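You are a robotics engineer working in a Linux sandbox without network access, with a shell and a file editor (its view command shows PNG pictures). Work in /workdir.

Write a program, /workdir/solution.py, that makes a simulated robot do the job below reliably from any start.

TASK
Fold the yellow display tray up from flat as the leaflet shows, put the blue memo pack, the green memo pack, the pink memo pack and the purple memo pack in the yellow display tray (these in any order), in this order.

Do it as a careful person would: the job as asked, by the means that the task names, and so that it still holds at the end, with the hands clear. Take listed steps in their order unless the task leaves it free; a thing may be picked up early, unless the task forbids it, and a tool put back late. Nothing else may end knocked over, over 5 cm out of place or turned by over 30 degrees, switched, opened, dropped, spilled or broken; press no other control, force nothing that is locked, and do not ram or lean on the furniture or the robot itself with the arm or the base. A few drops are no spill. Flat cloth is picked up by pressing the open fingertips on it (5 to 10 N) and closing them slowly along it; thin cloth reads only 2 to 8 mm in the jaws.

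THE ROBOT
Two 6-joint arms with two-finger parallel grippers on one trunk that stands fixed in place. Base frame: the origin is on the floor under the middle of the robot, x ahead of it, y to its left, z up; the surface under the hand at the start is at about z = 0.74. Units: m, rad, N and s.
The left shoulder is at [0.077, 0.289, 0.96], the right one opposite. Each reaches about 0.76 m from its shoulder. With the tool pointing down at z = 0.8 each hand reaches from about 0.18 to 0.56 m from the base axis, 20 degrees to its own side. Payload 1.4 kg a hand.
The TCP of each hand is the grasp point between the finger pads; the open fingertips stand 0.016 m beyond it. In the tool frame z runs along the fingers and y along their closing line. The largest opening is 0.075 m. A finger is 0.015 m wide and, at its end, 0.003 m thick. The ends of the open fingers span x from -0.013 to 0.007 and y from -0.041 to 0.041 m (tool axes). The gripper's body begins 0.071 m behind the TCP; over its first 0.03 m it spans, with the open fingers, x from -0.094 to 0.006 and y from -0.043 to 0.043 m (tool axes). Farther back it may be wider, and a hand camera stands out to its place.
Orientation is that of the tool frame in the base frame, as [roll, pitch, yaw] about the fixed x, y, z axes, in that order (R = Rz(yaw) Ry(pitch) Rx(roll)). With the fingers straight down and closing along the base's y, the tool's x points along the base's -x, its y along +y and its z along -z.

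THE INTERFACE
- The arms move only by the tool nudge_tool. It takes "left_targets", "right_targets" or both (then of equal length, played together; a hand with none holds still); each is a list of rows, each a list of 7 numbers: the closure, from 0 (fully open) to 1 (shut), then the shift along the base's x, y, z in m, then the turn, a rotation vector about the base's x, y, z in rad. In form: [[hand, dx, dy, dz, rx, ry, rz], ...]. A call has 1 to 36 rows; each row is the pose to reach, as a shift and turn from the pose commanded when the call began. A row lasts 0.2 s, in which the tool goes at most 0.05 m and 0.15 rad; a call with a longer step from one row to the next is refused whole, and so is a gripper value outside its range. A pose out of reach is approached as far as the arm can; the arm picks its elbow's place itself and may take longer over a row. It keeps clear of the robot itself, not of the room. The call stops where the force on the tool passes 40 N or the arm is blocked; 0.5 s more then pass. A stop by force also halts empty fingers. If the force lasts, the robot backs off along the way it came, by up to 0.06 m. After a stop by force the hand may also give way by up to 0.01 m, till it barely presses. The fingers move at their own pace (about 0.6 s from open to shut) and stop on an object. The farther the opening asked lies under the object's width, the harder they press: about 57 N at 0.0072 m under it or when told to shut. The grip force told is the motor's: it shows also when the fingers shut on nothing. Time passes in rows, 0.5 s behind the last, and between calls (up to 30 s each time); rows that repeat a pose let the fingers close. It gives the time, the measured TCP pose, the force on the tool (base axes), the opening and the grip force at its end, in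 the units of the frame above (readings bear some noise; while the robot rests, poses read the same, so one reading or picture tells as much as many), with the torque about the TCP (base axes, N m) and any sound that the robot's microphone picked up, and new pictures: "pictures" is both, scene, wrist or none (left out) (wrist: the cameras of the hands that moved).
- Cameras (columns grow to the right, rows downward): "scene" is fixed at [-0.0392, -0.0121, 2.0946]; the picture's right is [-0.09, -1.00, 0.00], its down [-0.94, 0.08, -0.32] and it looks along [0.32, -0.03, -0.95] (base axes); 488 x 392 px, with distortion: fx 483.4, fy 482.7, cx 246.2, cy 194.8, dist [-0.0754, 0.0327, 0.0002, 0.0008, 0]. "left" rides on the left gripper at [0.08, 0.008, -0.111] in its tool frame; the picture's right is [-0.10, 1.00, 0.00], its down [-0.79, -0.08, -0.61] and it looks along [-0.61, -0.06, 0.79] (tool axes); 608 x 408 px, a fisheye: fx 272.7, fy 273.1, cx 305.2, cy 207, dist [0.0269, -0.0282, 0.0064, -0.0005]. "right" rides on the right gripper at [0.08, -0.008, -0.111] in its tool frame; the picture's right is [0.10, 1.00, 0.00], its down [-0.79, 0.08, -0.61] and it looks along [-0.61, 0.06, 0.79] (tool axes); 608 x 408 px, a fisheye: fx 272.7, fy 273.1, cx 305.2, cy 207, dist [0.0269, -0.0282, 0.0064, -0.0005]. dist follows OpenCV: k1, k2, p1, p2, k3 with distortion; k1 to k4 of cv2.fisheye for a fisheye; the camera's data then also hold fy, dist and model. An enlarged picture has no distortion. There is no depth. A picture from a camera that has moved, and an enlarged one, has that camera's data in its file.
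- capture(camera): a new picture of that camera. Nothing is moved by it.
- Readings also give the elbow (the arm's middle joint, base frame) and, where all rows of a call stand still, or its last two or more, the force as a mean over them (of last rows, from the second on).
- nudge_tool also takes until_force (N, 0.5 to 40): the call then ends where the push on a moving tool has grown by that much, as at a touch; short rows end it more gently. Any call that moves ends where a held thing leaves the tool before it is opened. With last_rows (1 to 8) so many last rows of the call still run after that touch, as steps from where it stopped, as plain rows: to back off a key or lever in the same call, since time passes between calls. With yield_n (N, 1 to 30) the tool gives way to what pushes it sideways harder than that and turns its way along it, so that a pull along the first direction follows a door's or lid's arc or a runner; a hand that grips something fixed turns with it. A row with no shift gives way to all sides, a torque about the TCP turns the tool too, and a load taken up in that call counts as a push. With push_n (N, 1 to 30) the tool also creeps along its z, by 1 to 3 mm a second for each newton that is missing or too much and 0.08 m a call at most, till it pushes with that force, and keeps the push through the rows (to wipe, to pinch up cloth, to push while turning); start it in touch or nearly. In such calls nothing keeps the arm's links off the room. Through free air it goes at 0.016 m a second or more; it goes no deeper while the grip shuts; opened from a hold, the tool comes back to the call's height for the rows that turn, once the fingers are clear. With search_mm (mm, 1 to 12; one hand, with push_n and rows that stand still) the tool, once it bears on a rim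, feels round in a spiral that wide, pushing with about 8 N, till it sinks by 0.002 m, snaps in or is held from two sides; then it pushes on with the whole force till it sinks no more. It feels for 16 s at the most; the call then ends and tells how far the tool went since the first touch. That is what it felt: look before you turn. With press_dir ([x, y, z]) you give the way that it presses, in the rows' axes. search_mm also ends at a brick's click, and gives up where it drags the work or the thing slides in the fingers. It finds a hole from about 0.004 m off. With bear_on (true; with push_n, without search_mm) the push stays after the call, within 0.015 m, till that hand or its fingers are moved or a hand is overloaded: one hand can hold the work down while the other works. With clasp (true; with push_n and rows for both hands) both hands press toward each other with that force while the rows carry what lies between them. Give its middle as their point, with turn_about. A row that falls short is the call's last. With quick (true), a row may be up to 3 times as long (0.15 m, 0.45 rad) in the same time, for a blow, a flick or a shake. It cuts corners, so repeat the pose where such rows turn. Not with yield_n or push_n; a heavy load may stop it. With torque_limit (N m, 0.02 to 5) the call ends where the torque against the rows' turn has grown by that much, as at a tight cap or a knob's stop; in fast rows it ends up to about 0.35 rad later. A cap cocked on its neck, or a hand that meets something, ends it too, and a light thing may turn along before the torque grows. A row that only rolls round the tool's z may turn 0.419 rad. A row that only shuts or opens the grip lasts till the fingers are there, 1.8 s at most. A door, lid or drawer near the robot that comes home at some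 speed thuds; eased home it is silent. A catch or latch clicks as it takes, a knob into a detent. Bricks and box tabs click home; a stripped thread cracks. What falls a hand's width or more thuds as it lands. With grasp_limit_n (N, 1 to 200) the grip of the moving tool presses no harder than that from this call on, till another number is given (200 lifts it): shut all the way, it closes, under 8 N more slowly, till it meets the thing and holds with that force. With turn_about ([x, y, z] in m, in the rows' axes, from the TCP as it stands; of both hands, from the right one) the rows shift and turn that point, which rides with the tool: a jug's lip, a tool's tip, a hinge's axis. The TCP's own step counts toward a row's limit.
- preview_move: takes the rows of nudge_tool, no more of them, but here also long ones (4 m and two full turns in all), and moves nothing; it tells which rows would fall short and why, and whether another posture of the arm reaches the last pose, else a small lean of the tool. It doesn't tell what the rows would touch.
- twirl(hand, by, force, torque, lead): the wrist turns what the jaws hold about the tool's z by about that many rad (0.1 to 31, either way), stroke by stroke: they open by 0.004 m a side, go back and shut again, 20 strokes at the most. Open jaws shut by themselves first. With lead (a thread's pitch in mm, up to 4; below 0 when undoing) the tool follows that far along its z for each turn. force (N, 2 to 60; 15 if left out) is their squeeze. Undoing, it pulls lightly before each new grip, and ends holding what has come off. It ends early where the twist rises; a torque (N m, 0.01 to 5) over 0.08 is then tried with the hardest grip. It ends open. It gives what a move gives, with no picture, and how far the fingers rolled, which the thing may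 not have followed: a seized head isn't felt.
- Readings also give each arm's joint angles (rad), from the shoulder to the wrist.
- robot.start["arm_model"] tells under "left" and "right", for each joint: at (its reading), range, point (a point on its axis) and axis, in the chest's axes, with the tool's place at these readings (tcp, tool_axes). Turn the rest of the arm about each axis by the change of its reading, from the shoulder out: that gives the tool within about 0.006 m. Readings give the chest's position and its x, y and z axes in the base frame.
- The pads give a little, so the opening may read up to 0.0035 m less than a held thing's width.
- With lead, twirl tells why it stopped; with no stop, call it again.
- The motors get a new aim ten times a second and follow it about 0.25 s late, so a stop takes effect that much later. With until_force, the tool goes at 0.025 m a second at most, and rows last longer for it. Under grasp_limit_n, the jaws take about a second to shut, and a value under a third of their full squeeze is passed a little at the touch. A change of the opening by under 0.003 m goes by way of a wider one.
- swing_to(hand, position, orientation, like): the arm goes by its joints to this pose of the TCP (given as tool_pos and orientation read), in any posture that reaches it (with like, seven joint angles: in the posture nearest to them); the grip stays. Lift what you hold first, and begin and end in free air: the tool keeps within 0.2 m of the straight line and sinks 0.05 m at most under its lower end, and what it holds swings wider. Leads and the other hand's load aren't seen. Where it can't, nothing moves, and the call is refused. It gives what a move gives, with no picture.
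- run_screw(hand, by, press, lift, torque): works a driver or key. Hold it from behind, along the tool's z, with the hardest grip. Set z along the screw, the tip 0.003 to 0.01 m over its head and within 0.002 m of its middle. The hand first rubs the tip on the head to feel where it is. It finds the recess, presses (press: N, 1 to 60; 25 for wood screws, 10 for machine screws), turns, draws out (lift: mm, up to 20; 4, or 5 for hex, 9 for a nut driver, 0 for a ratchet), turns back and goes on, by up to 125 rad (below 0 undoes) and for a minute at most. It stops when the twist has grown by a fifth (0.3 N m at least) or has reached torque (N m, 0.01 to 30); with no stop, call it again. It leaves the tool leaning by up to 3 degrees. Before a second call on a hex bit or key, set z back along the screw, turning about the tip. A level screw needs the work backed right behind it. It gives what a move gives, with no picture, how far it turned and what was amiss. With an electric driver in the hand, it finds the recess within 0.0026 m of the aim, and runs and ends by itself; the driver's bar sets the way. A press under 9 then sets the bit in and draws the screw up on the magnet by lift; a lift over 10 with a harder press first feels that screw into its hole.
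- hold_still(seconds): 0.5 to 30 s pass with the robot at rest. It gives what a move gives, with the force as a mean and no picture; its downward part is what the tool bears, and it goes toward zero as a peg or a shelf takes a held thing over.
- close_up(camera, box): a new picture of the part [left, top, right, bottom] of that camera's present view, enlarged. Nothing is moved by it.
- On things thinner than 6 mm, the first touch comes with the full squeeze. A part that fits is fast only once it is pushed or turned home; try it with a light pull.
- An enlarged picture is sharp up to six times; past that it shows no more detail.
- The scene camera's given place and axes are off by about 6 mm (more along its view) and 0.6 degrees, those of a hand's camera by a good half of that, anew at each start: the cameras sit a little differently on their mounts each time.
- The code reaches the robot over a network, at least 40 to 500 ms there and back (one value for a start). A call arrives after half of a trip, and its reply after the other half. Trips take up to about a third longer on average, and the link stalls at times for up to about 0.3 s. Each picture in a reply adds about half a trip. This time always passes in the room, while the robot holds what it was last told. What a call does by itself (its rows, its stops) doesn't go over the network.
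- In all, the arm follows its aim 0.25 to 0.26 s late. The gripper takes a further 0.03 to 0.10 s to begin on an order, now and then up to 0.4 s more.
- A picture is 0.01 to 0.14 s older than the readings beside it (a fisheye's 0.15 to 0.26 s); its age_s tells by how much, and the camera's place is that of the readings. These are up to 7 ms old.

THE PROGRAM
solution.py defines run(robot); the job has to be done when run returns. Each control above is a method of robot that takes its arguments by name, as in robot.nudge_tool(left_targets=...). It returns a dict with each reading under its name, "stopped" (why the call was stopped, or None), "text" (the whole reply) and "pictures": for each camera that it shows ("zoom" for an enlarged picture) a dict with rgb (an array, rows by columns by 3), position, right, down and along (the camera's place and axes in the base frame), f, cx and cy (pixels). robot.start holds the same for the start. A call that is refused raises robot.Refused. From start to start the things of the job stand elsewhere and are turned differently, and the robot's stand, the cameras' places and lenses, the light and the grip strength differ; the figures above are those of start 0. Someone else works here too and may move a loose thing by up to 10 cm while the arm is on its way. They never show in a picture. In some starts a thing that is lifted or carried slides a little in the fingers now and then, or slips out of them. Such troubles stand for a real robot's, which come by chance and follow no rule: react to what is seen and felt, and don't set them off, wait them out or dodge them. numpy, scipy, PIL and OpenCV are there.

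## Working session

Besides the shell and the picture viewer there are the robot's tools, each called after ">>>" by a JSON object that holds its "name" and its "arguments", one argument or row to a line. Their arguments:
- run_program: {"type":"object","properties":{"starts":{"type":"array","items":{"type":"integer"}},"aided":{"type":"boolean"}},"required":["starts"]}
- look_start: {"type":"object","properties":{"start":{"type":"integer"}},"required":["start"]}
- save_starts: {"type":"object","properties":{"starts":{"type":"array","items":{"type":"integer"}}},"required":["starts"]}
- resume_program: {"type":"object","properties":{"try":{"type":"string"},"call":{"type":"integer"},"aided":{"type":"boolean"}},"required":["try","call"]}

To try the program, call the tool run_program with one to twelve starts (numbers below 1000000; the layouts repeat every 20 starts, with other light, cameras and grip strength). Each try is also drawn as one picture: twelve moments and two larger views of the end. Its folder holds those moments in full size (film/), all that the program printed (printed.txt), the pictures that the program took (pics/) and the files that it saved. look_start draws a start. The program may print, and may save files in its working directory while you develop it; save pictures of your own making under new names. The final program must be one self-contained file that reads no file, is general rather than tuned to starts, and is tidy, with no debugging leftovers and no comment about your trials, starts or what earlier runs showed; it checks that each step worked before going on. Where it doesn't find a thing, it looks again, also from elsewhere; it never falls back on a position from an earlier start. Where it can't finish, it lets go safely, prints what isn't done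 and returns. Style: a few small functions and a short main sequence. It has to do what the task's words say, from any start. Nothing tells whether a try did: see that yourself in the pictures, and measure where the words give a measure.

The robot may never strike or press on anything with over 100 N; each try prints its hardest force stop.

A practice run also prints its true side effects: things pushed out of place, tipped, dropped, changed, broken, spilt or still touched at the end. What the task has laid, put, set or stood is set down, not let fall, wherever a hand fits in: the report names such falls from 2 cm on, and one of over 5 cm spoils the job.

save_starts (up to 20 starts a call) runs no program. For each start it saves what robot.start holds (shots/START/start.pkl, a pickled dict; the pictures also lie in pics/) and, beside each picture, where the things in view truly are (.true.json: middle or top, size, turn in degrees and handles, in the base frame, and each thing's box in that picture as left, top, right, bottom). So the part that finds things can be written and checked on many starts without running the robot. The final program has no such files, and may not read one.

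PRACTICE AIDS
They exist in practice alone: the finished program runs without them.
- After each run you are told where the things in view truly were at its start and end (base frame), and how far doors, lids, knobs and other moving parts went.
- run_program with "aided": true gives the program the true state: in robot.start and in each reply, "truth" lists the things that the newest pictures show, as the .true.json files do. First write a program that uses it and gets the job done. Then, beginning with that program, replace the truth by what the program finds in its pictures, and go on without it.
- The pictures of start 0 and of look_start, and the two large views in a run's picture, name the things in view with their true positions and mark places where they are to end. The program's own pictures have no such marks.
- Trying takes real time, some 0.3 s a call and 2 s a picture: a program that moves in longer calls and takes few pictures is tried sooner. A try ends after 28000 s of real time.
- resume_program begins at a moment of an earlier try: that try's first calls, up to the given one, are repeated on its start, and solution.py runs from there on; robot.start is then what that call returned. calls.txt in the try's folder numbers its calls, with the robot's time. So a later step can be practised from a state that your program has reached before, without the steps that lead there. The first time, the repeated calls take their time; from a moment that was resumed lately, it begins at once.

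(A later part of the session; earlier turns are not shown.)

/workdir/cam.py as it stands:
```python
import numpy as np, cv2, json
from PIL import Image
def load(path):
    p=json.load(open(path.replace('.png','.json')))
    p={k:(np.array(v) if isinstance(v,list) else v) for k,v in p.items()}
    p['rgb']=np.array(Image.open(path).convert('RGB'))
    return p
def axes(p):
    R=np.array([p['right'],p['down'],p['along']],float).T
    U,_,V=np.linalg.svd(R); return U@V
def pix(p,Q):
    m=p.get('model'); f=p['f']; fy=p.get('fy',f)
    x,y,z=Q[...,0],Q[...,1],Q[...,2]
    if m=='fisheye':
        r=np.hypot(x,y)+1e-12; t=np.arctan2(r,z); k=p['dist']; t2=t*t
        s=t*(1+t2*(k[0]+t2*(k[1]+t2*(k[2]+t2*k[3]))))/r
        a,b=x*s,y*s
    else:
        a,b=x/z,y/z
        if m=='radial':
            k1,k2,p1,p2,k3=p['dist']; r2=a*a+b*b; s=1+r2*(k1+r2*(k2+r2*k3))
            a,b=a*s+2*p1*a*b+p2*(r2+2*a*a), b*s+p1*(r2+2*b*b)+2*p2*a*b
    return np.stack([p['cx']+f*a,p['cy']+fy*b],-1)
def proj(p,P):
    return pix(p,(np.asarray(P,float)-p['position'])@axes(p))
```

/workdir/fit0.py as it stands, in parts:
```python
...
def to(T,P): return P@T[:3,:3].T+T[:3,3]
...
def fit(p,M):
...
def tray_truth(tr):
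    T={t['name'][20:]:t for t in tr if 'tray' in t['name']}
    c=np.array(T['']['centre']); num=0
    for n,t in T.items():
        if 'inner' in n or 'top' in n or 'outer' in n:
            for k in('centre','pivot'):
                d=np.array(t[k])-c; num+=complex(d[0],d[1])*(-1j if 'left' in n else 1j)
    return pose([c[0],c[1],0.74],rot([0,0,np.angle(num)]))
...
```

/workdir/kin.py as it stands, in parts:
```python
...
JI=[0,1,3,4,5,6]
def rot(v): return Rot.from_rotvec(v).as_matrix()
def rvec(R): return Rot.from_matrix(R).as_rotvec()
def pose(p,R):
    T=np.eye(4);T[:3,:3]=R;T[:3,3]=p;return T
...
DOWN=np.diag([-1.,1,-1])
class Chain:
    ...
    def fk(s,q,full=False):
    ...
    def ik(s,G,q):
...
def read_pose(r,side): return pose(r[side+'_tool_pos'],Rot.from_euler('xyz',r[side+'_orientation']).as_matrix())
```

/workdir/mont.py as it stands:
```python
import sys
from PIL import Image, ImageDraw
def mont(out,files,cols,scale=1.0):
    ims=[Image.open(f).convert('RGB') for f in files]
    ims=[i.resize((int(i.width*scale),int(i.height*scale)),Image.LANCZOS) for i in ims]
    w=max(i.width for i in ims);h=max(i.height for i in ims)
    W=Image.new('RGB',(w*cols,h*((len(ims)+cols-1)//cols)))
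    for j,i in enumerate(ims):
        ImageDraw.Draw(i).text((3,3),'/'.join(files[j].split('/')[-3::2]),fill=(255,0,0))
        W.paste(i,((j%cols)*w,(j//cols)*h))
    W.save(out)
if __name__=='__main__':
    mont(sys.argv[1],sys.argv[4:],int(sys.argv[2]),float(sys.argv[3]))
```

```bash
cd /workdir; cat > fr.py <<'E'
from fit0 import *
np.set_printoptions(precision=1,suppress=True,linewidth=200)
st,log=pickle.load(open('runs/005_start2/log.pkl','rb'))
ch={s:Chain(st,s) for s in('left','right')};qp={s:ch[s].q0 for s in ch}
for l in log:
    o=[l['tag']]
    for side in ch:
        r=l['r'];Tr=read_pose(r,side);q=ch[side].ik(Tr,np.array(r[side+'_joint angles'])[JI])[0]
        qc=ch[side].ik(l['cmd'][side],q)[0]
        o+=[' '.join('%4d%s'%(round(e*1e3),'+' if d>1e-3 else '-' if d<-1e-3 else ' ') for e,d in zip(qc-q,q-qp[side])),'|'];qp[side]=q
    print(*o,np.array(r['right_mean force']))
E
python3 fr.py
```

```text
0   -2-   16+    6+  -13-  -17-  -10- |   -1-  -18-   21+  -26-   15+  -10- | [ 3.5  1.2 -0.4]
-1    5+   18+  -21-   23+   21+   16+ |    6+   19+  -18-   18+   21+   14+ | [-4.  -1.6 -0.2]
-1   -2-    8    -9-   11+   10     2+ |   -2-    8    -6-    7+   11     5  | [-2.3 -0.7  0.1]
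-1   -8-   -2     0     4-    1-   -5- |   -7-    0-    2+    1-    3-   -4  | [-0.6  0.7 -0.3]
-1   -5-  -10-    9    -5    -7-  -10- |  -10-   -9    12    -9    -5-  -12- | [1.7 1.1 0.1]
-1   -8-  -21    18+  -13-  -16-  -12- |  -11-  -18    22   -18   -13-  -19- | [ 2.1  1.4 -0.2]
-1   -5-  -25-   15+  -18   -20   -11- |  -11-  -22-   16+  -19-  -20+  -17- | [ 3.7  2.  -0.3]
-1   -6-  -27-   12+  -19-  -22-  -10- |  -15-  -26-   13+  -15-  -24   -18- | [ 4.2  2.1 -0.6]
-1   -6-  -27-   12+  -17-  -24-  -11- |   -9-  -25-   13+  -16-  -19-  -18- | [ 4.1  1.7 -0.4]
-1   -6-  -25-   11+  -13-  -23-  -10- |  -12-  -28-   16+  -18-  -22-  -17- | [ 4.3  1.4 -0.5]
-1   -8   -27    12   -15   -25   -11  |  -13   -29    17   -20   -24   -19  | [ 4.5  1.7 -0.6]
-1   -3-  -26-   12+  -16-  -19-  -12- |  -14   -31    18   -22   -26   -20  | [ 4.3  2.2 -0.6]
-1   -5   -28    13   -17   -21   -14  |   -7-  -26-   14+  -19-  -16-  -11- | [ 3.9  1.8 -0.7]
-1   -7   -30    16   -20+  -22   -13- |   -8   -28    15   -21   -18   -10- | [ 4.4  1.8 -0.3]
-1   -7-  -26-   13+  -14-  -20-  -13- |  -10   -29    17   -22   -20   -13+ | [ 4.2  1.8 -0.9]
-1   -7-  -28    15   -17   -22   -12- |   -8-  -31    19   -22-  -21   -15  | [ 4.   1.4 -0.7]
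-1   -9   -29    16   -19   -24   -14  |   -9-  -33    20   -24   -19-  -15- | [ 4.1  1.6 -0.7]
-1   -9-  -27-   18+  -22-  -22-  -18- |  -12-  -23-   13+  -16-  -22-  -17- | [ 4.2  1.  -0.7]
-1   -9   -27    18   -22   -22   -18  |  -11-  -23    13   -15   -20-  -16  | [ 3.9  1.2 -0.5]
-1    5+   -8    -3    -3+   -3     2  |    4+   -5+   -6-    4+   -2+    2+ | [ 0.9 -0.1 -0.3]
-1    3+    2   -13     6     4+    9+ |   11+    4   -16    12+    6+   11+ | [-2.4 -1.3 -0.7]
-1    9+   11   -17-   14+   13    17+ |    9+   15   -24-   20+   15+   18+ | [-3.  -1.5 -0.7]
-1    7+   17+  -19-   17+   20+   13+ |   15+   21+  -22-   18+   25    20+ | [-4.  -1.5  0. ]
-1    6+   21+  -23-   20+   22+   15+ |   13+   20+  -21-   16+   23+   16+ | [-4.3 -1.7  0.1]
-1    7    23   -24    21    22+   16  |   13+   20+  -21-   19    25    17+ | [-4.4 -1.5 -0.2]
-1    9    20+  -21-   19+   23+   17  |    9+   14+  -15-   14+   20+   20- | [-3.8 -1.8 -0.1]
-1   10    22   -23    21    25    15+ |   10+   17   -18    18-   20+   20+ | [-3.8 -1.6 -0.2]
-1    5+   21+  -22-   20+   17+    8+ |   11    19   -19    19    22    22  | [-3.7 -1.9  0.1]
-1    7    22   -23    22    19    10  |   11+   20   -20    21    24    22+ | [-3.7 -2.   0.1]
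-1    5+   17+  -15-   16+   20+   12  |    9+   17+  -19-   16+   20+   19+ | [-4.4 -1.5 -0.1]
-1    4+   21+  -22-   21+   19+   13+ |   10+   23+  -29-   25+   20+   17+ | [-4.1 -1.7 -0.1]
0   -5-   18+   -8-   19+  -22-  -16- |   -9-   15+  -12-   17+  -19-  -16- | [-3.8  0.1  0.1]
0    3+  -24-   10+  -14-   24+    2- |   10+  -27-   16+  -16-   21+   -3+ | [ 4.3  0.4 -1. ]
0   -7-   20+  -18-   18+  -21-  -15- |   -7-   17+  -18    15+  -20-  -12- | [-4.6 -0.   0. ]
0   -8-  -23-   11+   -3-   20+   13+ |   -8-  -30-   17+   -7-   21+   19+ | [ 3.7  1.1 -0.8]
0    6+   13+  -16-   -5+  -17-   10+ |    9+   23+  -15+   -6-  -19-    9+ | [-2.7 -1.4  0.8]
0   -1-  -23-   -4    21+   21+    4- |   -2-  -23-   -2-   14+   22+    5- | [ 1.4  0.7 -1.4]
0   -4-   15+  -16-  -19-   21+   -6  |   -6-   14+  -16-  -21-   20+   -1- | [-4.1  0.2  0. ]
0   11+  -19-   11+   21+    6-   -6- |   10+  -20-   17+   22+    5-  -12- | [ 3.6  0.1 -0.3]
0   -7-   18+   -9-   23+  -20-   -2+ |   -8-   21+   -9+   20+  -21-   -4- | [-2.4  0.7  0.5]
0    1-  -20-    5+   15+   23+  -11- |   -3   -26-   15    18+   18+  -12- | [ 4.   1.  -0.7]
0    6+  -27-  -18-   -3-   14+  -13- |    3+  -29-  -13     1-   12+  -17- | [ 0.8 -0.  -1.9]
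0    1-   21+    2+   20+  -19-   13+ |    0-   15+    5+   22+  -23-   11  | [-1.3 -0.   0.7]
0    5+   -9   -15-  -20-   18+   10+ |    8+  -15   -18-  -17-   18+   15+ | [-1.2 -1.2 -1.3]
0    0-   13+   -3-    8+   23+  -14- |    2-   22+   -9+   12+   22+  -17- | [-1.9 -0.1  0.7]
1    9+   31+  -28-   20+   -7-  -11- |    4+   19+  -16-   21+  -11-  -21- | [-5.9 -2.7  0.1]
1    8+  -27-   16+  -20-  -17-   -9- |    7+  -38-   16+  -17-  -20-  -16- | [ 6.3  2.8 -0.8]
1   -6-  -12+   -7-  -21-  -22-    4+ |   -5-  -20-  -21-  -21-  -14-    0  | [-1.6 -0.3 -1.5]
1   -5-   28+  -12+   19+   22+    5  |   -6-   30+  -21-   24+   22+    3- | [-5.2 -1.4 -0.1]
1    3+   28     3+  -11-   11-  -12- |    4+   24+   22+  -21-    9-  -17- | [0.4 0.3 1.7]
1    6+  -23-  -23-  -14-  -20-   16+ |   10+  -26-  -11-  -22-  -16-   16+ | [-0.6 -1.2 -1.4]
1   -3-  -36-   -4-   13+   21+   -8- |   -6-  -40-    4+   18+   22+  -11- | [ 2.7  2.3 -1.2]
1   -6-   32+    5+    4+   -6-  -11- |  -10-   33+    1+   14-   -3-  -15- | [-0.   0.6  1.6]
1   -7-  -42-   -4-   -1-  -22-   12+ |   -5-  -33-  -21-    6+  -17-   12+ | [ 0.1  0.1 -2.6]
1    7+   27+   10+   23+   15+   13+ |    9+   22+   11+   16+   19+   16+ | [-0.3 -1.   1.4]
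1   -2-  -11    -6-  -10-  -18-  -11- |   -7-  -12-  -16-  -12-  -21-  -19- | [-3.1 -0.8 -1.2]
1   -6-   27+   11+   17+   19+   -6- |   -8-   27+   11+   18+   18+  -11- | [-1.5 -0.1  1.2]
1    4+  -24-   11    12+  -21-   17+ |    4+  -27    17-    9+  -16-   17+ | [ 2.1  0.8 -0.6]
1   -4-  -27+    4-    9+   10+   15+ |   -6-  -25-    2+    9    15+   15+ | [ 2.   1.  -0.8]
1    4+   16-    5+  -12-   11     9+ |    9+   13+   16+  -20-   15     9+ | [2.  1.  0.9]
2   -9-  -23-   10+  -13-  -25-   11+ |   -5-  -25-   16+  -19-  -20-   24+ | [ 3.3  0.5 -0.8]
2   -5-   16+   12+  -16-   -4-   -3- |   -9-   13+   17+  -20-   -1     7  | [-0.   0.7  2. ]
2    7+  -18-  -16-    5-   22+  -13- |    8+  -21-  -14-   -4+   20+   -5- | [ 0.1 -1.  -2.2]
2    7+  -22-   10    21+  -23-   -7- |    8+  -23-   14    19+  -20-   -5+ | [ 3.1 -0.2 -1.1]
2    5+  -25-   12+  -16-   21+   10+ |   13+  -24-   18+  -23    19+   21+ | [ 3.7 -0.5 -0.9]
2   -4-   15+  -21-  -16-  -22-   -8- |  -11-   15+  -22-  -13-  -21-    5- | [-3.2  0.2  0.8]
2   -7-  -24-   12+  -11-   22+    7+ |   -7-  -19-   10+  -15-   18+   15+ | [ 3.6  1.2 -0.8]
2    7+   12+   10+  -11-   19+  -18- |    9+   13+    7+  -15-   17   -20- | [-0.5 -1.   1.7]
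2  -11-   15+    0+   31+  -16     8+ |   -7-   14+   -3+   20+  -16-   16+ | [-1.8  0.3  1. ]
2   -5-  -28-   13+   -2+  -20-   19+ |   -7-  -26-   15    -7-  -20-   23+ | [ 3.5  0.7 -1.1]
2    6+   14+  -20-   19    -5+  -11- |    5+   16+  -19-   14    -4   -13- | [-3.2 -0.4 -0.1]
2   -2-  -22-  -12-   -6    19    19+ |   -5-  -25-  -11-  -11    18+   16+ | [ 0.8  0.5 -1.9]
2    8+   16+   10+   15+   19+  -12- |    7+   24+    6+   15+   19+  -21- | [-0.  -0.3  1.6]
2   -5-  -25-  -17-  -14-  -25-   12+ |   -7-  -23-  -19-  -17-  -20-   17- | [-0.1  0.8 -2.2]
2    8+  -25-   16+   -6    22+   -9- |    9+  -27-   21+  -12+   23+  -12- | [ 4.2  0.1 -1.1]
```

```bash
cd /workdir
cat > lib.py <<'E'
import pickle, cv2
from scipy.ndimage import map_coordinates
from scipy.optimize import least_squares
np.set_printoptions(precision=1,suppress=True,linewidth=200)
LOG=open('log.txt','w')
def say(*a): print(*a,file=LOG,flush=True)
KP=np.array([80,80,80,10,10,10.])
TIP=0.016
def mm(*a): return np.array(a,float)/1e3
class Arm(Chain):
    def __init__(s,robot,name):
        Chain.__init__(s,robot.start,name); s.robot=robot; s.name=name; s.sg=1 if name=='left' else -1
        s.cmd=read_pose(robot.start,name); s.read(robot.start); s.off=np.zeros(6); s.grip=1-s.width/0.075
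        s.scale=np.ones(6); s.way=np.zeros(6); s.goal=s.fk(s.q); s.force=np.zeros(3); s.qd=s.q.copy()
    def read(s,r):
        s.T=read_pose(r,s.name); s.q=s.ik(s.T,np.array(r[s.name+'_joint angles'])[JI])[0]
        s.F=np.array(r.get(s.name+'_mean force',r[s.name+'_contact_force'])); s.width=r[s.name+'_grip_width']
    def true(s): return s.fk(s.q+s.off)
    def play(s,q):
        T,J,P,A=s.fk(q,True); r=np.linalg.norm((P[3]-P[0])[:2])
        return np.array([7,2+62*r,17,18,21,14])*1e-3
    def rows(s,path):
        out=[];qp=s.q.copy();q=s.q+s.off
        for G,g,F in path:
            q,ok=s.ik(G,q)
            if not ok: say('  IK short',s.name,G[:3,3]*1e3,np.degrees(q))
            qd=q-s.off; mv=np.abs(qd-qp)>0.0015; s.way[mv]=np.sign(qd-qp)[mv]; qp[mv]=qd[mv]
            J=s.fk(q,True)[1]
            qc=qd+s.way*s.play(qd)*s.scale+np.array([0,-4,-3,1,0,0])*1e-3+J[:3].T@F/KP
            C=s.fk(np.clip(qc,s.rng[:,0]+.01,s.rng[:,1]-.01)); out.append((C,g))
        s.goal,s.grip,s.force=path[-1]; s.qd=qd; s.qc=qc
        return out
def between(A,B,f,pt=np.zeros(3)):
    R=rot(rvec(B[:3,:3]@A[:3,:3].T)*f)@A[:3,:3]
    return pose(to(A,pt)*(1-f)+to(B,pt)*f-R@pt,R)
def expand(arm,keys,step,turn=0.09):
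    A,g0,F0=arm.goal,arm.grip,arm.force; out=[]
    for k in keys:
        if not isinstance(k,tuple): k=(k,)
        B=k[0]; g=k[1] if len(k)>1 and k[1] is not None else g0; F=np.array(k[2],float) if len(k)>2 else np.zeros(3)
        n=int(max(np.linalg.norm((B-A)[:3,3])/step,np.linalg.norm(rvec(B[:3,:3]@A[:3,:3].T))/turn,np.linalg.norm(F-F0)/3,abs(g-g0)*0.04/step))+1
        out+=[(between(A,B,i/n),g0+(g-g0)*i/n,F0+(F-F0)*i/n) for i in range(1,n+1)]
        A,g0,F0=B,g,F
    return out
def move(plans,step=0.025,pics=None,learn=False,**kw):
    paths={a:a.rows(expand(a,k,step)) for a,k in plans.items()}
    n=max(len(p) for p in paths.values())
    for a,p in paths.items(): p+=[p[-1]]*(n-len(p))
    fine={a:[] for a in paths}; last={a:a.cmd for a in paths}
    for i in range(n):
        m=max(int(max(np.linalg.norm((p[i][0]-last[a])[:3,3])/0.048,np.linalg.norm(rvec(p[i][0][:3,:3]@last[a][:3,:3].T))/0.125))+1 for a,p in paths.items())
        for a,p in paths.items(): fine[a]+=[(between(last[a],p[i][0],j/m),p[i][1]) for j in range(1,m+1)]; last[a]=p[i][0]
    for a in fine: fine[a]+=[fine[a][-1]]*2
    n=len(fine[a]); q0={a:a.q for a in fine}
    for i in range(0,n,36):
        args={a.name+'_targets':[[float(np.clip(g,0,1)),*map(float,(C-a.cmd)[:3,3]),*map(float,rvec(C[:3,:3]@a.cmd[:3,:3].T))] for C,g in p[i:i+36]] for a,p in fine.items()}
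        if pics and i+36>=n: args['pictures']=pics
        r=a.robot.nudge_tool(**args,**kw)
        for a,p in fine.items(): a.cmd=p[i:i+36][-1][0]
        for a in ARMS: a.read(r)
        extra=[l for l in r['text'].split('\n') if not l.startswith(('clock','left_','right_','chest','left joints','right joints'))]
        if extra or r['stopped']: say('  !!',r['clock'],r['stopped'],extra)
    if learn:
        for a in fine:
            e=(a.qd-a.q)*a.way/a.play(a.q); k=np.abs(a.q-q0[a])>0.01
            a.scale[k]=np.clip(a.scale+0.3*np.clip(e,-.5,.5),0.3,2.5)[k]
    if 'truth' in r and pics: note(r)
    return r
ARMS=[];ST={}
def note(r):
    T={t['name'][20:]:t for t in r['truth'] if 'tray' in t['name']}
    ST['ang']={''.join(w[0] for w in n.split()):t['now'] for n,t in T.items() if 'now' in t}
    if '' in T: ST['c']=T['']
def status(tag=''):
    c=ST['c']; say(tag,'tray',c['centre'],c['yaw'],c['tilt'],{k:round(v) for k,v in sorted(ST['ang'].items()) if abs(v)>0.4})
def hand(W,p,yaw=0,lean=(0,0),pt=(0,0,16)):
    "p mm in tray frame; lean: degrees the body leans toward +u,+v"
    R=rot(np.radians([-lean[1],lean[0],0]))@rot([0,0,np.radians(yaw)])@DOWN
    return W@pose(mm(*p)-R@mm(*pt),R)
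def where(a,W,pt=(0,0,16)): return to(np.linalg.inv(W)@a.true(),mm(*pt))*1e3
def look(a,W,r=None):
    r=r or a.robot.capture(camera=a.name); p=r['pictures'][a.name]
    if 'truth' in r: note(r)
    X=np.linalg.inv(a.T)@pose(p['position'],axes(p)); F=fit(p,np.linalg.inv(a.true()@X)@W)
    if F is None: say('no fit');return
    b=where(a,W); Tt=W@np.linalg.inv(F[0])@np.linalg.inv(X)
    rng=a.rng; a.rng=rng+[-.3,.3]; a.off=a.ik(Tt,a.q)[0]-a.q; a.rng=rng
    say('  look',a.name,len(F[1]),np.median(np.abs(F[4])).round(2),'sd',(F[5][:3].max()*1e3).round(1),b,'->',where(a,W))
def zoom(robot,P,half=45):
    p=robot.start['pictures']['scene'];x,y=proj(p,P)
    r=robot.close_up(camera='scene',box=[int(x-half),int(y-half*.8),int(x+half),int(y+half*.8)])
    if 'truth' in r: note(r)
    return r
def setup(robot):
    L,R=Arm(robot,'left'),Arm(robot,'right');ARMS[:]=[L,R];note(robot.start)
    return L,R,tray_truth(robot.start['truth'])
E
cat > build.sh <<'E'
(cat kin.py; sed -n '/^def axes/,$p' cam.py; echo "from scipy.ndimage import map_coordinates"; sed -n '/^Q=np/,/^if __name__/p' fit0.py | sed '$d'; cat lib.py exp.py) > solution.py
E
cat > exp.py <<'E'
def run(robot):
    L,R,W=setup(robot)
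    pt=(0,0,16)
    move({L:[(hand(W,(0,75,40),0,(0,10)),0)],R:[(hand(W,(-160,-70,150),45,(0,0)),1),hand(W,(-160,-70,25),90,(-25,0))]},learn=True)
    look(L,W);look(R,W)
    move({L:[hand(W,(0,70,12),0)],R:[hand(W,(-158,-70,8),90,(-25,0))]},0.01,learn=True)
    look(L,W);look(R,W)
    say(L.F,R.F,np.degrees(R.q))
    for f in(0,3,6,9):
        move({L:[(hand(W,(0,70,3),0),None,(0,0,-f))],R:[(hand(W,(-158,-70,0),90,(-25,0)),None,(0,0,-f/3))]},0.004)
        say(f,where(L,W),L.F,where(R,W),R.F)
    look(L,W);look(R,W)
    P=to(W,mm(-140,-70,15))
    for u in(-150,-144,-138,-130):
        move({R:[(hand(W,(u,-70,0),90,(-25,0)),None,(0,0,-3))]},0.002)
        say(u,where(L,W),L.F,where(R,W),R.F); zoom(robot,P);status()
    for u,z in((-130,4),(-128,12),(-122,25),(-105,35),(-90,35)):
        move({R:[hand(W,(u,-70,z),90,(-25,0))]},0.002)
        say(u,z,where(L,W),L.F,where(R,W),R.F); zoom(robot,P);status()
    move({R:[hand(W,(-160,-70,35),90,(-25,0))]},0.005);zoom(robot,P);status()
    robot.hold_still(seconds=20);zoom(robot,P);status()
E
sh build.sh
```

```text
(no output)
```

>>> {"name": "run_program", "arguments": {
  "starts": [16],
  "aided": true
}}

```text
start 16: the program ran to its end; ended at 48 s after 34 calls; force stops 0; side effects: none; picture: runs/006_start16/film.png
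truly, at the start (base frame, m): yellow display tray middle [0.447, 0.046, 0.741], turned -110.0 degrees; blue memo pack middle [0.389, 0.402, 0.754], turned 148.0 degrees; yellow display tray inside top [0.451, 0.045, 0.743], turned -110.0 degrees; green memo pack middle [0.572, 0.364, 0.754], turned 176.0 degrees; pink memo pack middle [0.42, -0.288, 0.754], turned 175.0 degrees; purple memo pack middle [0.597, -0.352, 0.754], turned 61.0 degrees; yellow display tray left front ear middle [0.387, 0.238, 0.741], turned to 0.0 degrees (shut 90.0, open 0.0); yellow display tray front wall middle [0.331, 0.088, 0.741], turned to 0.0 degrees (shut 90.0, open 0.0); yellow display tray right front ear middle [0.278, -0.063, 0.741], turned to 0.0 degrees (shut 90.0, open 0.0); yellow display tray right inner wall middle [0.38, -0.139, 0.741], turned to 0.0 degrees (shut 90.0, open 0.0); yellow display tray right wall top middle [0.389, -0.113, 0.741], turned to 0.0 degrees (shut 90.0, open 0.0); yellow display tray right outer wall middle [0.398, -0.088, 0.741], turned to 0.0 degrees (shut 90.0, open 0.0); yellow display tray left outer wall middle [0.495, 0.181, 0.741], turned to 0.0 degrees (shut 90.0, open 0.0); yellow display tray left wall top middle [0.505, 0.206, 0.741], turned to 0.0 degrees (shut 90.0, open 0.0); yellow display tray left inner wall middle [0.514, 0.232, 0.741], turned to 0.0 degrees (shut 90.0, open 0.0); yellow display tray right back ear middle [0.507, -0.145, 0.741], turned to 0.0 degrees (shut 90.0, open 0.0)
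truly, at the end (base frame, m): yellow display tray middle [0.447, 0.046, 0.741], turned -110.0 degrees; blue memo pack middle [0.389, 0.402, 0.754], turned 148.0 degrees; yellow display tray inside top [0.451, 0.045, 0.743], turned -110.0 degrees; green memo pack middle [0.572, 0.364, 0.754], turned 176.0 degrees; pink memo pack middle [0.42, -0.288, 0.754], turned 175.0 degrees; purple memo pack middle [0.597, -0.352, 0.754], turned 61.0 degrees; yellow display tray left outer wall middle [0.495, 0.181, 0.741], turned to 0.0 degrees (shut 90.0, open 0.0); yellow display tray left wall top middle [0.505, 0.206, 0.741], turned to 0.0 degrees (shut 90.0, open 0.0); yellow display tray left inner wall middle [0.514, 0.232, 0.741], turned to 0.0 degrees (shut 90.0, open 0.0); yellow display tray front wall middle [0.331, 0.088, 0.741], turned to 0.0 degrees (shut 90.0, open 0.0); yellow display tray left front ear middle [0.387, 0.238, 0.741], turned to 0.0 degrees (shut 90.0, open 0.0); yellow display tray back wall middle [0.563, 0.005, 0.741], turned to 0.0 degrees (shut 90.0, open 0.0); yellow display tray left back ear middle [0.616, 0.155, 0.741], turned to 0.0 degrees (shut 90.0, open 0.0); yellow display tray right front ear middle [0.278, -0.063, 0.741], turned to 0.0 degrees (shut 90.0, open 0.0); yellow display tray right outer wall middle [0.398, -0.088, 0.741], turned to 0.0 degrees (shut 90.0, open 0.0); yellow display tray right wall top middle [0.389, -0.113, 0.741], turned to 0.0 degrees (shut 90.0, open 0.0)
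truly, parts that move: yellow display tray left front ear turns from 90 (shut) to 0 (open) degrees: 0 at the start, 0 to 0 on the way, 0 at the end; yellow display tray front wall turns from 90 (shut) to 0 (open) degrees: 0 at the start, 0 to 0 on the way, 0 at the end; yellow display tray right front ear turns from 90 (shut) to 0 (open) degrees: 0 at the start, 0 to 0 on the way, 0 at the end; yellow display tray right inner wall turns from 90 (shut) to 0 (open) degrees: 0 at the start, 0 to 0 on the way, 0 at the end; yellow display tray right wall top turns from 90 (shut) to 0 (open) degrees: 0 at the start, 0 to 0 on the way, 0 at the end; yellow display tray right outer wall turns from 90 (shut) to 0 (open) degrees: 0 at the start, 0 to 0 on the way, 0 at the end; yellow display tray left outer wall turns from 90 (shut) to 0 (open) degrees: 0 at the start, 0 to 0 on the way, 0 at the end; yellow display tray left wall top turns from 90 (shut) to 0 (open) degrees: 0 at the start, 0 to 0 on the way, 0 at the end
```

```bash
cd /workdir; D=$(ls -d runs/* | tail -1); cat $D/log.txt; python3 mont.py v/a.png 4 0.9 $D/pics/*zoom.png
```

```text
  !! 2.2 None ['left hand out of reach, approached as far as the arm can: row 8 (row 8: the arm would meet the other arm; short by 0.014 m and 0.035 rad)']
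  look left 193 0.13 sd 0.5 [-10.7  75.4  49.7] -> [-11.   75.   44.4]
  look right 222 0.1 sd 1.4 [-163.9  -76.6  131.7] -> [-171.4  -78.   128.4]
  !! 3.4 None ['right hand out of reach, approached as far as the arm can: row 1 (row 1: the arm would meet the other arm; short by 0.008 m and 0.035 rad)', 'the left forearm leant on something, up to 4 N']
  look left 179 0.13 sd 0.4 [-24.2  72.8  22. ] -> [-26.4  75.9  27. ]
  look right 219 0.09 sd 1.4 [-168.6  -78.1  124.8] -> [-167.   -76.9  124.1]
[ 4.4 -1.5 -0.9] [-1.1 -2.5  0.6] [56.  39.9 72.7 69.5 92.9 26.4]
  !! 4.5 None ['left hand out of reach, approached as far as the arm can: row 1 (row 1: the arm would meet the other arm; short by 0.016 m and 0.052 rad)', 'right hand out of reach, approached as far as the arm can: row 1 (row 1: the arm would meet the other arm; short by 0.008 m and 0.017 rad)']
0 [-21.   75.3  25.5] [ 4.7 -1.7 -1. ] [-166.8  -76.8  124. ] [-2.  -2.3  0.1]
3 [-16.   75.4  24.4] [ 0.3 -0.2 -0.4] [-166.8  -76.5  123.8] [-1.3 -1.7  0.8]
6 [-12.7  75.2  22.9] [ 1.4 -0.1  0.4] [-166.8  -75.9  123.7] [-0.5 -0.6  1.1]
  !! 8.3 None ['left hand out of reach, approached as far as the arm can: row 2 (row 2: the arm would meet the other arm; short by 0.004 m and 0.0 rad)']
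9 [-13.5  75.1  19.5] [1.3 0.  0.3] [-166.6  -74.6  121.7] [-0.7 -2.   1.9]
  look left 151 0.14 sd 0.4 [-13.5  75.1  19.5] -> [-12.3  75.   16.9]
  look right 210 0.09 sd 1.6 [-166.6  -74.6  121.7] -> [-166.1  -74.9  122.2]
-150 [-12.4  74.5  16.7] [ 1.3 -0.1  0.6] [-155.8  -75.6  119.2] [-2.5 -2.7  0.1]
 tray [0.447, 0.046, 0.741] -110.0 0 {}
-144 [-12.4  74.2  16.4] [ 1.2 -0.   0.8] [-151.7  -77.3  116.6] [-3.9 -4.4 -0.4]
 tray [0.447, 0.046, 0.741] -110.0 0 {}
-138 [-12.6  74.   16.3] [ 0.9 -0.2  0.5] [-145.4  -78.4  115.6] [-3.9 -4.8 -0.4]
 tray [0.447, 0.046, 0.741] -110.0 0 {}
-130 [-12.6  73.9  16.1] [1.  0.  0.7] [-137.4  -75.8  115.7] [-4.7 -4.9 -0.6]
 tray [0.447, 0.046, 0.741] -110.0 0 {}
  !! 17.8 None ['right hand out of reach, approached as far as the arm can: row 2 (row 2: the arm would meet the other arm; short by 0.006 m and 0.0 rad)']
-130 4 [-12.7  73.8  16.1] [0.9 1.2 1.5] [-136.6  -68.5  134.5] [-2.5 -4.6 -1.7]
 tray [0.447, 0.046, 0.741] -110.0 0 {}
  !! 18.9 None ['right hand out of reach, approached as far as the arm can: row 2 (row 2: the arm would meet the other arm; short by 0.007 m and 0.0 rad)']
-128 12 [-12.8  73.7  16. ] [ 1.5 -0.4  0.9] [-136.8  -69.7  134. ] [-3.  -3.2 -0.8]
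 tray [0.447, 0.046, 0.741] -110.0 0 {}
  !! 20.8 None ['right hand out of reach, approached as far as the arm can: row 6 (row 6: the arm would meet the other arm; short by 0.005 m and 0.0 rad)']
-122 25 [-13.2  73.7  16.1] [ 0.3 -0.6  0.3] [-135.   -69.5  140.5] [-3.4 -4.6 -1.7]
 tray [0.447, 0.046, 0.741] -110.0 0 {}
  !! 22.8 None ['right hand out of reach, approached as far as the arm can: row 6 (row 6: the arm would meet the other arm; short by 0.005 m and 0.0 rad)']
-105 35 [-13.2  73.5  16. ] [-0.1 -0.6  0.2] [-131.6  -68.   144.1] [-3.9 -3.3 -1.7]
 tray [0.447, 0.046, 0.741] -110.0 0 {}
-90 35 [-13.4  73.4  15.8] [0.8 0.2 0.5] [-115.   -79.7  122.4] [-4.7 -4.6 -0.6]
 tray [0.447, 0.046, 0.741] -110.0 0 {}
  !! 27.6 None ['right hand out of reach, approached as far as the arm can: row 7 (row 7: the arm would meet the other arm; short by 0.006 m and 0.0 rad)']
 tray [0.447, 0.046, 0.741] -110.0 0 {}
 tray [0.447, 0.046, 0.741] -110.0 0 {}
```

View /workdir/v/a.png

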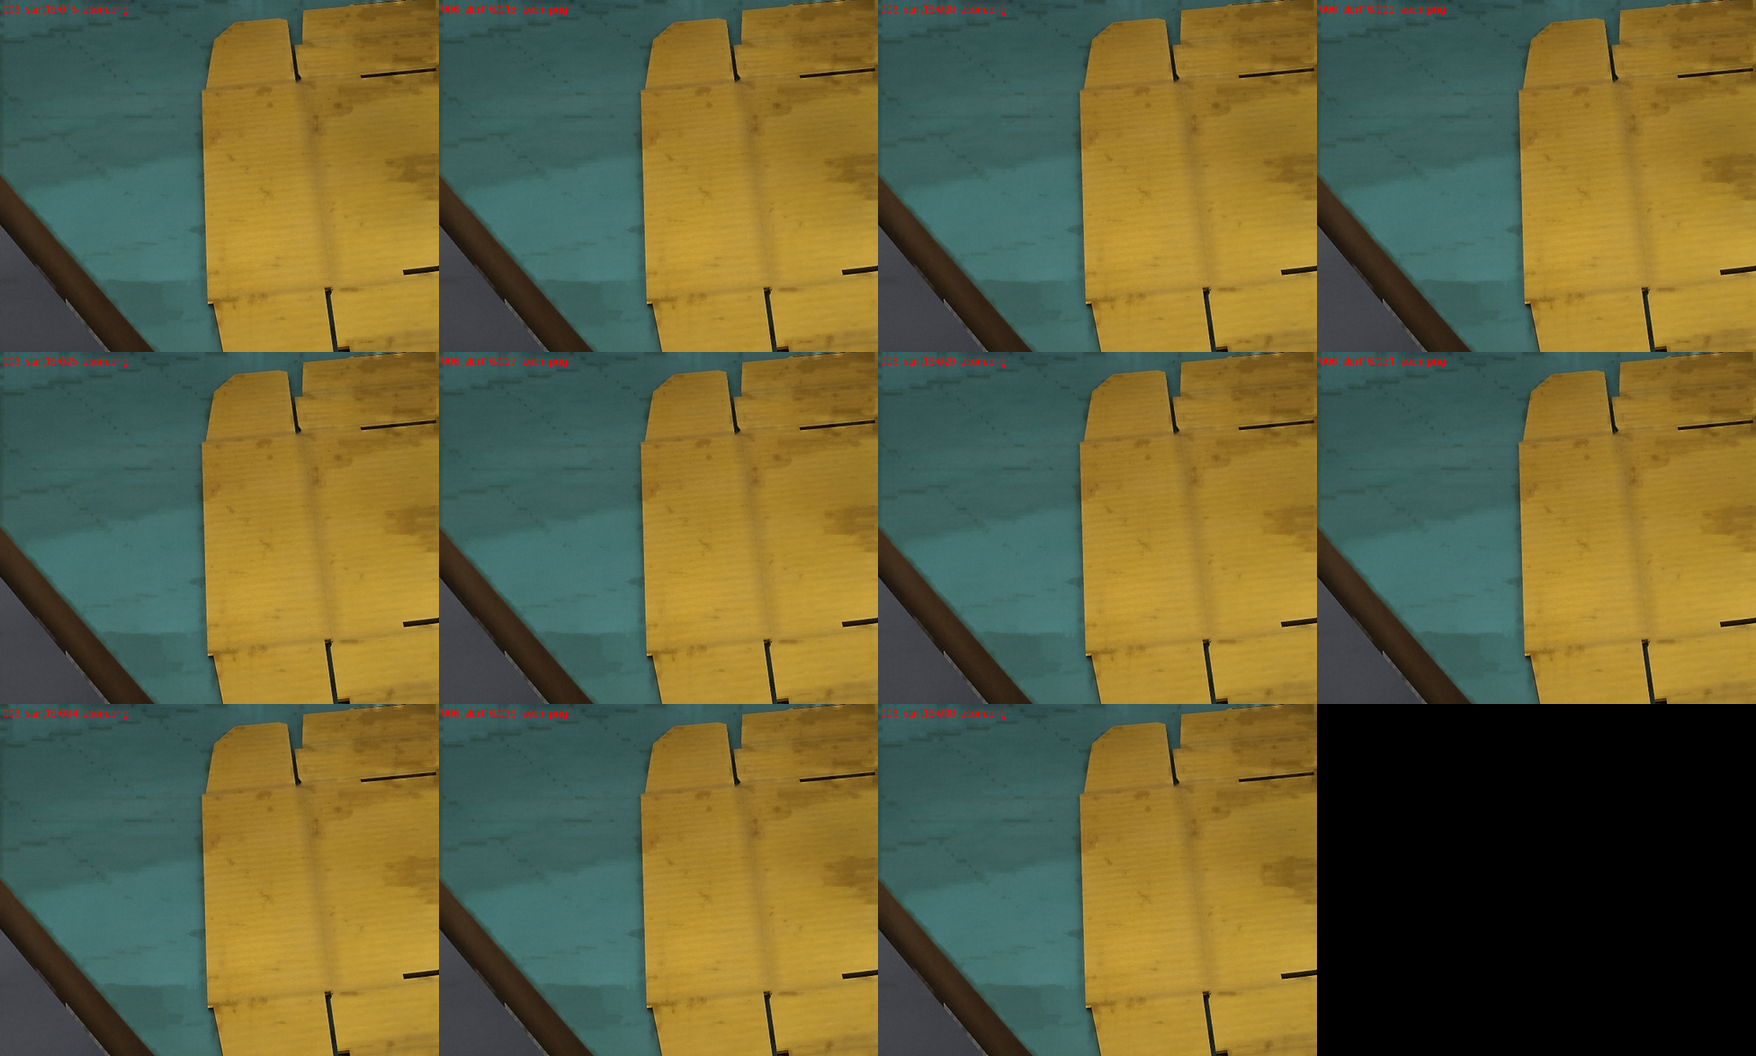

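```bash
cd /workdir; cat > exp.py <<'E'
import re
def run(robot):
    L,R,W=setup(robot); W=pose([0.38,0,0.74],np.eye(3))
    rng=np.random.default_rng(0);out=[]
    move({R:[(hand(W,(0,-330,140),0),1)]})
    for yaw,lean,g in((0,(0,0),0),(-90,(0,0),1),(-140,(0,15),0),(50,(0,20),1),(-45,(15,25),0)):
        move({L:[(hand(W,(0,40,60),yaw,lean),g)]},pics='scene')
        for yr in(-60,0,45,90,140):
            move({R:[(hand(W,(0,-300,80),np.clip(yr,-60,100)),g)]})
            for k in range(8):
                G=hand(W,(rng.uniform(-170,150),rng.uniform(-20,60),rng.uniform(40,110)),yr,rng.uniform(-25,25,2))
                ps=[between(R.cmd,G,i/30) for i in range(1,31)]
                r=robot.preview_move(right_targets=[[g,*map(float,(C-R.cmd)[:3,3]),*map(float,rvec(C[:3,:3]@R.cmd[:3,:3].T))] for C in ps])
                out.append(dict(ql=L.q,qlc=L.qc,qr=R.q,ps=ps,text=r['text'],g=g))
    say({k:v for k,v in r.items()})
    pickle.dump((robot.start,out),open('log.pkl','wb'))
E
sh build.sh
```

```text
(no output)
```

>>> {"name": "run_program", "arguments": {
  "starts": [16],
  "aided": true
}}

```text
start 16: the program ran to its end; ended at 138 s after 232 calls; force stops 0; side effects: none; picture: runs/007_start16/film.png
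truly, at the start (base frame, m): yellow display tray middle [0.447, 0.046, 0.741], turned -110.0 degrees; blue memo pack middle [0.389, 0.402, 0.754], turned 148.0 degrees; yellow display tray inside top [0.451, 0.045, 0.743], turned -110.0 degrees; green memo pack middle [0.572, 0.364, 0.754], turned 176.0 degrees; pink memo pack middle [0.42, -0.288, 0.754], turned 175.0 degrees; purple memo pack middle [0.597, -0.352, 0.754], turned 61.0 degrees; yellow display tray left front ear middle [0.387, 0.238, 0.741], turned to 0.0 degrees (shut 90.0, open 0.0); yellow display tray front wall middle [0.331, 0.088, 0.741], turned to 0.0 degrees (shut 90.0, open 0.0); yellow display tray right front ear middle [0.278, -0.063, 0.741], turned to 0.0 degrees (shut 90.0, open 0.0); yellow display tray right inner wall middle [0.38, -0.139, 0.741], turned to 0.0 degrees (shut 90.0, open 0.0); yellow display tray right wall top middle [0.389, -0.113, 0.741], turned to 0.0 degrees (shut 90.0, open 0.0); yellow display tray right outer wall middle [0.398, -0.088, 0.741], turned to 0.0 degrees (shut 90.0, open 0.0); yellow display tray left outer wall middle [0.495, 0.181, 0.741], turned to 0.0 degrees (shut 90.0, open 0.0); yellow display tray left wall top middle [0.505, 0.206, 0.741], turned to 0.0 degrees (shut 90.0, open 0.0); yellow display tray left inner wall middle [0.514, 0.232, 0.741], turned to 0.0 degrees (shut 90.0, open 0.0); yellow display tray right back ear middle [0.507, -0.145, 0.741], turned to 0.0 degrees (shut 90.0, open 0.0)
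truly, at the end (base frame, m): yellow display tray middle [0.447, 0.046, 0.741], turned -110.0 degrees; blue memo pack middle [0.389, 0.402, 0.754], turned 148.0 degrees; yellow display tray inside top [0.451, 0.045, 0.743], turned -110.0 degrees; green memo pack middle [0.572, 0.364, 0.754], turned 176.0 degrees; pink memo pack middle [0.42, -0.288, 0.754], turned 175.0 degrees; purple memo pack middle [0.597, -0.352, 0.754], turned 61.0 degrees; yellow display tray front wall middle [0.331, 0.088, 0.741], turned to 0.0 degrees (shut 90.0, open 0.0); yellow display tray right outer wall middle [0.398, -0.088, 0.741], turned to 0.0 degrees (shut 90.0, open 0.0); yellow display tray right front ear middle [0.278, -0.063, 0.741], turned to 0.0 degrees (shut 90.0, open 0.0); yellow display tray right wall top middle [0.389, -0.113, 0.741], turned to 0.0 degrees (shut 90.0, open 0.0); yellow display tray left outer wall middle [0.495, 0.181, 0.741], turned to 0.0 degrees (shut 90.0, open 0.0); yellow display tray right inner wall middle [0.38, -0.139, 0.741], turned to 0.0 degrees (shut 90.0, open 0.0); yellow display tray back wall middle [0.563, 0.005, 0.741], turned to 0.0 degrees (shut 90.0, open 0.0); yellow display tray left front ear middle [0.387, 0.238, 0.741], turned to 0.0 degrees (shut 90.0, open 0.0); yellow display tray left wall top middle [0.505, 0.206, 0.741], turned to 0.0 degrees (shut 90.0, open 0.0); yellow display tray right back ear middle [0.507, -0.145, 0.741], turned to 0.0 degrees (shut 90.0, open 0.0)
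truly, parts that move: yellow display tray left front ear turns from 90 (shut) to 0 (open) degrees: 0 at the start, 0 to 0 on the way, 0 at the end; yellow display tray front wall turns from 90 (shut) to 0 (open) degrees: 0 at the start, 0 to 0 on the way, 0 at the end; yellow display tray right front ear turns from 90 (shut) to 0 (open) degrees: 0 at the start, 0 to 0 on the way, 0 at the end; yellow display tray right inner wall turns from 90 (shut) to 0 (open) degrees: 0 at the start, 0 to 0 on the way, 0 at the end; yellow display tray right wall top turns from 90 (shut) to 0 (open) degrees: 0 at the start, 0 to 0 on the way, 0 at the end; yellow display tray right outer wall turns from 90 (shut) to 0 (open) degrees: 0 at the start, 0 to 0 on the way, 0 at the end; yellow display tray left outer wall turns from 90 (shut) to 0 (open) degrees: 0 at the start, 0 to 0 on the way, 0 at the end; yellow display tray left wall top turns from 90 (shut) to 0 (open) degrees: 0 at the start, 0 to 0 on the way, 0 at the end
```

```bash
cd /workdir; D=$(ls -d runs/* | tail -1); cat $D/log.txt; python3 -c "
import pickle
st,o=pickle.load(open('$D/log.pkl','rb'))
for x in o[::25]: print(x['text'][:400])
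"
```

```text
  IK short left [380.   44.3 815.4] [  39.4   26.3  112.5   30.7   78.8 -118. ]
  IK short left [380.   44.3 815.4] [  39.1   25.7  113.8   29.9   78.8 -118. ]
  IK short left [380.   44.4 815.4] [  38.8   25.1  115.1   29.    78.8 -118. ]
  IK short left [380.   44.4 815.4] [  38.5   24.5  116.3   28.2   78.8 -118. ]
  IK short left [380.   44.5 815.4] [  38.2   24.   117.6   27.3   78.7 -118. ]
  IK short left [380.   44.5 815.3] [  37.9   23.4  118.8   26.4   78.6 -118. ]
  IK short left [380.   44.5 815.3] [  37.6   22.9  120.1   25.6   78.5 -118. ]
  IK short left [380.   44.6 815.3] [  37.2   22.3  121.3   24.8   78.3 -118. ]
  IK short left [380.   44.6 815.3] [  36.9   21.8  122.5   23.9   78.2 -118. ]
  IK short left [380.   44.7 815.3] [  36.6   21.3  123.7   23.1   78.  -118. ]
  IK short left [380.   44.7 815.3] [  36.2   20.8  124.8   22.3   77.8 -118. ]
  IK short left [380.   44.7 815.3] [  35.8   20.3  126.    21.6   77.5 -118. ]
  IK short left [380.   44.8 815.3] [  35.5   19.9  127.1   20.8   77.3 -118. ]
  IK short left [380.   44.8 815.2] [  35.1   19.5  128.2   20.1   77.  -118. ]
  IK short left [380.   44.9 815.2] [  34.7   19.   129.3   19.4   76.8 -118. ]
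  IK short left [380.   44.9 815.2] [  34.3   18.6  130.4   18.7   76.5 -118. ]
  IK short left [380.   44.9 815.2] [  33.9   18.2  131.4   18.1   76.2 -118. ]
  IK short left [380.   45.  815.2] [  33.5   17.9  132.4   17.5   75.9 -118. ]
  IK short left [380.   45.  815.2] [  33.1   17.5  133.4   17.    75.6 -118. ]
  IK short left [380.   45.1 815.2] [  32.7   17.1  134.3   16.5   75.3 -118. ]
  IK short left [380.   45.1 815.1] [  32.3   16.8  135.3   16.    74.9 -118. ]
  IK short left [380.   45.1 815.1] [  31.9   16.5  136.2   15.6   74.6 -118. ]
  IK short left [380.   45.2 815.1] [  31.5   16.1  137.    15.2   74.3 -118. ]
  IK short left [380.   45.2 815.1] [  31.1   15.8  137.9   14.8   74.  -118. ]
  IK short left [380.   45.3 815.1] [  30.7   15.5  138.8   14.5   73.7 -118. ]
  IK short left [380.   45.3 815.1] [  30.4   15.1  139.6   14.2   73.5 -118. ]
  IK short left [380.   45.4 815.1] [  30.    14.8  140.4   14.    73.2 -118. ]
  IK short left [380.   45.4 815.1] [  29.6   14.5  141.2   13.8   72.9 -118. ]
  IK short left [380.   45.4 815. ] [  29.2   14.1  141.9   13.7   72.7 -118. ]
  IK short left [380.   45.5 815. ] [  28.8   13.8  142.7   13.6   72.4 -118. ]
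  IK short left [380.2  45.5 815. ] [  28.2   13.4  144.1   12.1   71.6 -118. ]
  IK short left [380.4  45.6 814.9] [  26.9   13.5  145.6   10.3   69.5 -118. ]
  IK short left [380.6  45.7 814.9] [  25.5   14.5  145.1   11.9   66.9 -118. ]
{'stopped': None, 'text': 'right hand would fall short: row 26, 27, 28, 29, 30 (row 26: the arm would meet the other arm; short by 0.01 m and 0.017 rad; no clear posture reaches the last pose from here; it does with the tool turned by [0.192, -0.175, 0.035] rad about the base axes)', 'right hand would fall short': 'row 26, 27, 28, 29, 30 (row 26: the arm would meet the other arm; short by 0.01 m and 0.017 rad; no clear posture reaches the last pose from here; it does with the tool turned by [0.192, -0.175, 0.035] rad about the base axes)', 'truth': [{'name': 'yellow display tray', 'centre': [0.447, 0.046, 0.741], 'size': [0.236, 0.198, 0.003], 'yaw': -110.0, 'tilt': 0, 'foot_top_z': [0.74, 0.743]}, {'name': 'blue memo pack', 'centre': [0.389, 0.402, 0.754], 'size': [0.056, 0.085, 0.027], 'yaw': 148.0, 'tilt': 0, 'foot_top_z': [0.74, 0.767]}, {'name': 'yellow display tray inside', 'top': [0.451, 0.045, 0.743], 'size': [0.192, 0.171], 'yaw': -110.0}, {'name': 'green memo pack', 'centre': [0.572, 0.364, 0.754], 'size': [0.056, 0.085, 0.027], 'yaw': 176.0, 'tilt': 0, 'foot_top_z': [0.74, 0.767]}, {'name': 'pink memo pack', 'centre': [0.42, -0.288, 0.754], 'size': [0.056, 0.085, 0.027], 'yaw': 175.0, 'tilt': 0, 'foot_top_z': [0.74, 0.767]}, {'name': 'purple memo pack', 'centre': [0.597, -0.352, 0.754], 'size': [0.056, 0.085, 0.027], 'yaw': 61.0, 'tilt': 0, 'foot_top_z': [0.74, 0.767]}, {'name': 'yellow display tray front wall', 'centre': [0.331, 0.088, 0.741], 'moves': 'turns', 'axis': [0.34, 0.94, 0.0], 'pivot': [0.354, 0.08, 0.741], 'now':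 0.0, 'shut_open': [90.0, 0.0]}, {'name': 'yellow display tray right outer wall', 'centre': [0.398, -0.088, 0.741], 'moves': 'turns', 'axis': [-0.94, 0.34, 0.0], 'pivot': [0.407, -0.065, 0.741], 'now': 0.0, 'shut_open': [90.0, 0.0]}, {'name': 'yellow display tray right front ear', 'centre': [0.278, -0.063, 0.741], 'handles': [[0.267, -0.103, 0.741]], 'moves': 'turns', 'axis': [-0.94, 0.34, 0.0], 'pivot': [0.291, -0.02, 0.741], 'now': 0.0, 'shut_open': [90.0, 0.0]}, {'name': 'yellow display tray right wall top', 'centre': [0.389, -0.113, 0.741], 'moves': 'turns', 'axis': [-0.94, 0.34, 0.0], 'pivot': [0.39, -0.11, 0.741], 'now': 0.0, 'shut_open': [90.0, 0.0]}, {'name': 'yellow display tray left outer wall', 'centre': [0.495, 0.181, 0.741], 'moves': 'turns', 'axis': [0.94, -0.34, 0.0], 'pivot': [0.487, 0.158, 0.741], 'now': 0.0, 'shut_open': [90.0, 0.0]}, {'name': 'yellow display tray right inner wall', 'centre': [0.38, -0.139, 0.741], 'handles': [[0.375, -0.153, 0.741]], 'moves': 'turns', 'axis': [-0.94, 0.34, 0.0], 'pivot': [0.388, -0.116, 0.741], 'now': 0.0, 'shut_open': [90.0, 0.0]}, {'name': 'yellow display tray back wall', 'centre': [0.563, 0.005, 0.741], 'moves': 'turns', 'axis': [-0.34, -0.94, 0.0], 'pivot': [0.54, 0.013, 0.741], 'now': 0.0, 'shut_open': [90.0, 0.0]}, {'name': 'yellow display tray left front ear', 'centre': [0.387, 0.238, 0.741], 'handles': [[0.405, 0.276, 0.741]], 'moves': 'turns', 'axis': [0.94, -0.34, 0.0], 'pivot': [0.369, 0.197, 0.741], 'now': 0.0, 'shut_open': [90.0, 0.0]}, {'name': 'yellow display tray left wall top', 'centre': [0.505, 0.206, 0.741], 'moves': 'turns', 'axis': [0.94, -0.34, 0.0], 'pivot': [0.503, 0.203, 0.741], 'now': 0.0, 'shut_open': [90.0, 0.0]}, {'name': 'yellow display tray right back ear', 'centre': [0.507, -0.145, 0.741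], 'handles': [[0.489, -0.183, 0.741]], 'moves': 'turns', 'axis': [-0.94, 0.34, 0.0], 'pivot': [0.524, -0.104, 0.741], 'now': 0.0, 'shut_open': [90.0, 0.0]}], 'pictures': {}}
right hand would fall short: row 23, 24, 25, 26, 27, 28, 29, 30 (row 23: the arm would meet the other arm; short by 0.007 m and 0.017 rad; no clear posture reaches the last pose from here; it does with the tool turned by [0.454, -0.105, 0.244] rad about the base axes)
every row is in reach
right hand would fall short: row 18, 19, 20, 21, 22, 23, 24, 25, 26, 27, 28, 29, 30 (row 18: the arm would meet the other arm; short by 0.005 m and 0.0 rad; no clear posture reaches the last pose from here)
right hand would fall short: row 14, 15, 16, 17, 18, 19, 20, 21, 22, 23, 24, 25, 26, 27, 28, 29, 30 (row 14: the arm would meet the other arm; short by 0.012 m and 0.035 rad; no clear posture reaches the last pose from here)
right hand would fall short: row 24, 25, 26, 27, 28, 29, 30 (row 24: the arm would meet the other arm; short by 0.007 m and 0.0 rad; no clear posture reaches the last pose from here; it does with the tool turned by [-0.175, -0.157, -0.105] rad about the base axes)
right hand would fall short: row 30 (row 30: the arm would meet the other arm; short by 0.006 m and 0.0 rad; no clear posture reaches the last pose from here; it does with the tool turned by [0.209, 0.122, -0.105] rad about the base axes)
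every row is in reach
right hand would fall short: row 24, 25, 26, 27, 28, 29, 30 (row 24: the arm would meet the other arm; short by 0.015 m and 0.0 rad; no clear posture reaches the last pose from here; it does with the tool turned by [0.367, -0.367, -0.052] rad about the base axes)
```

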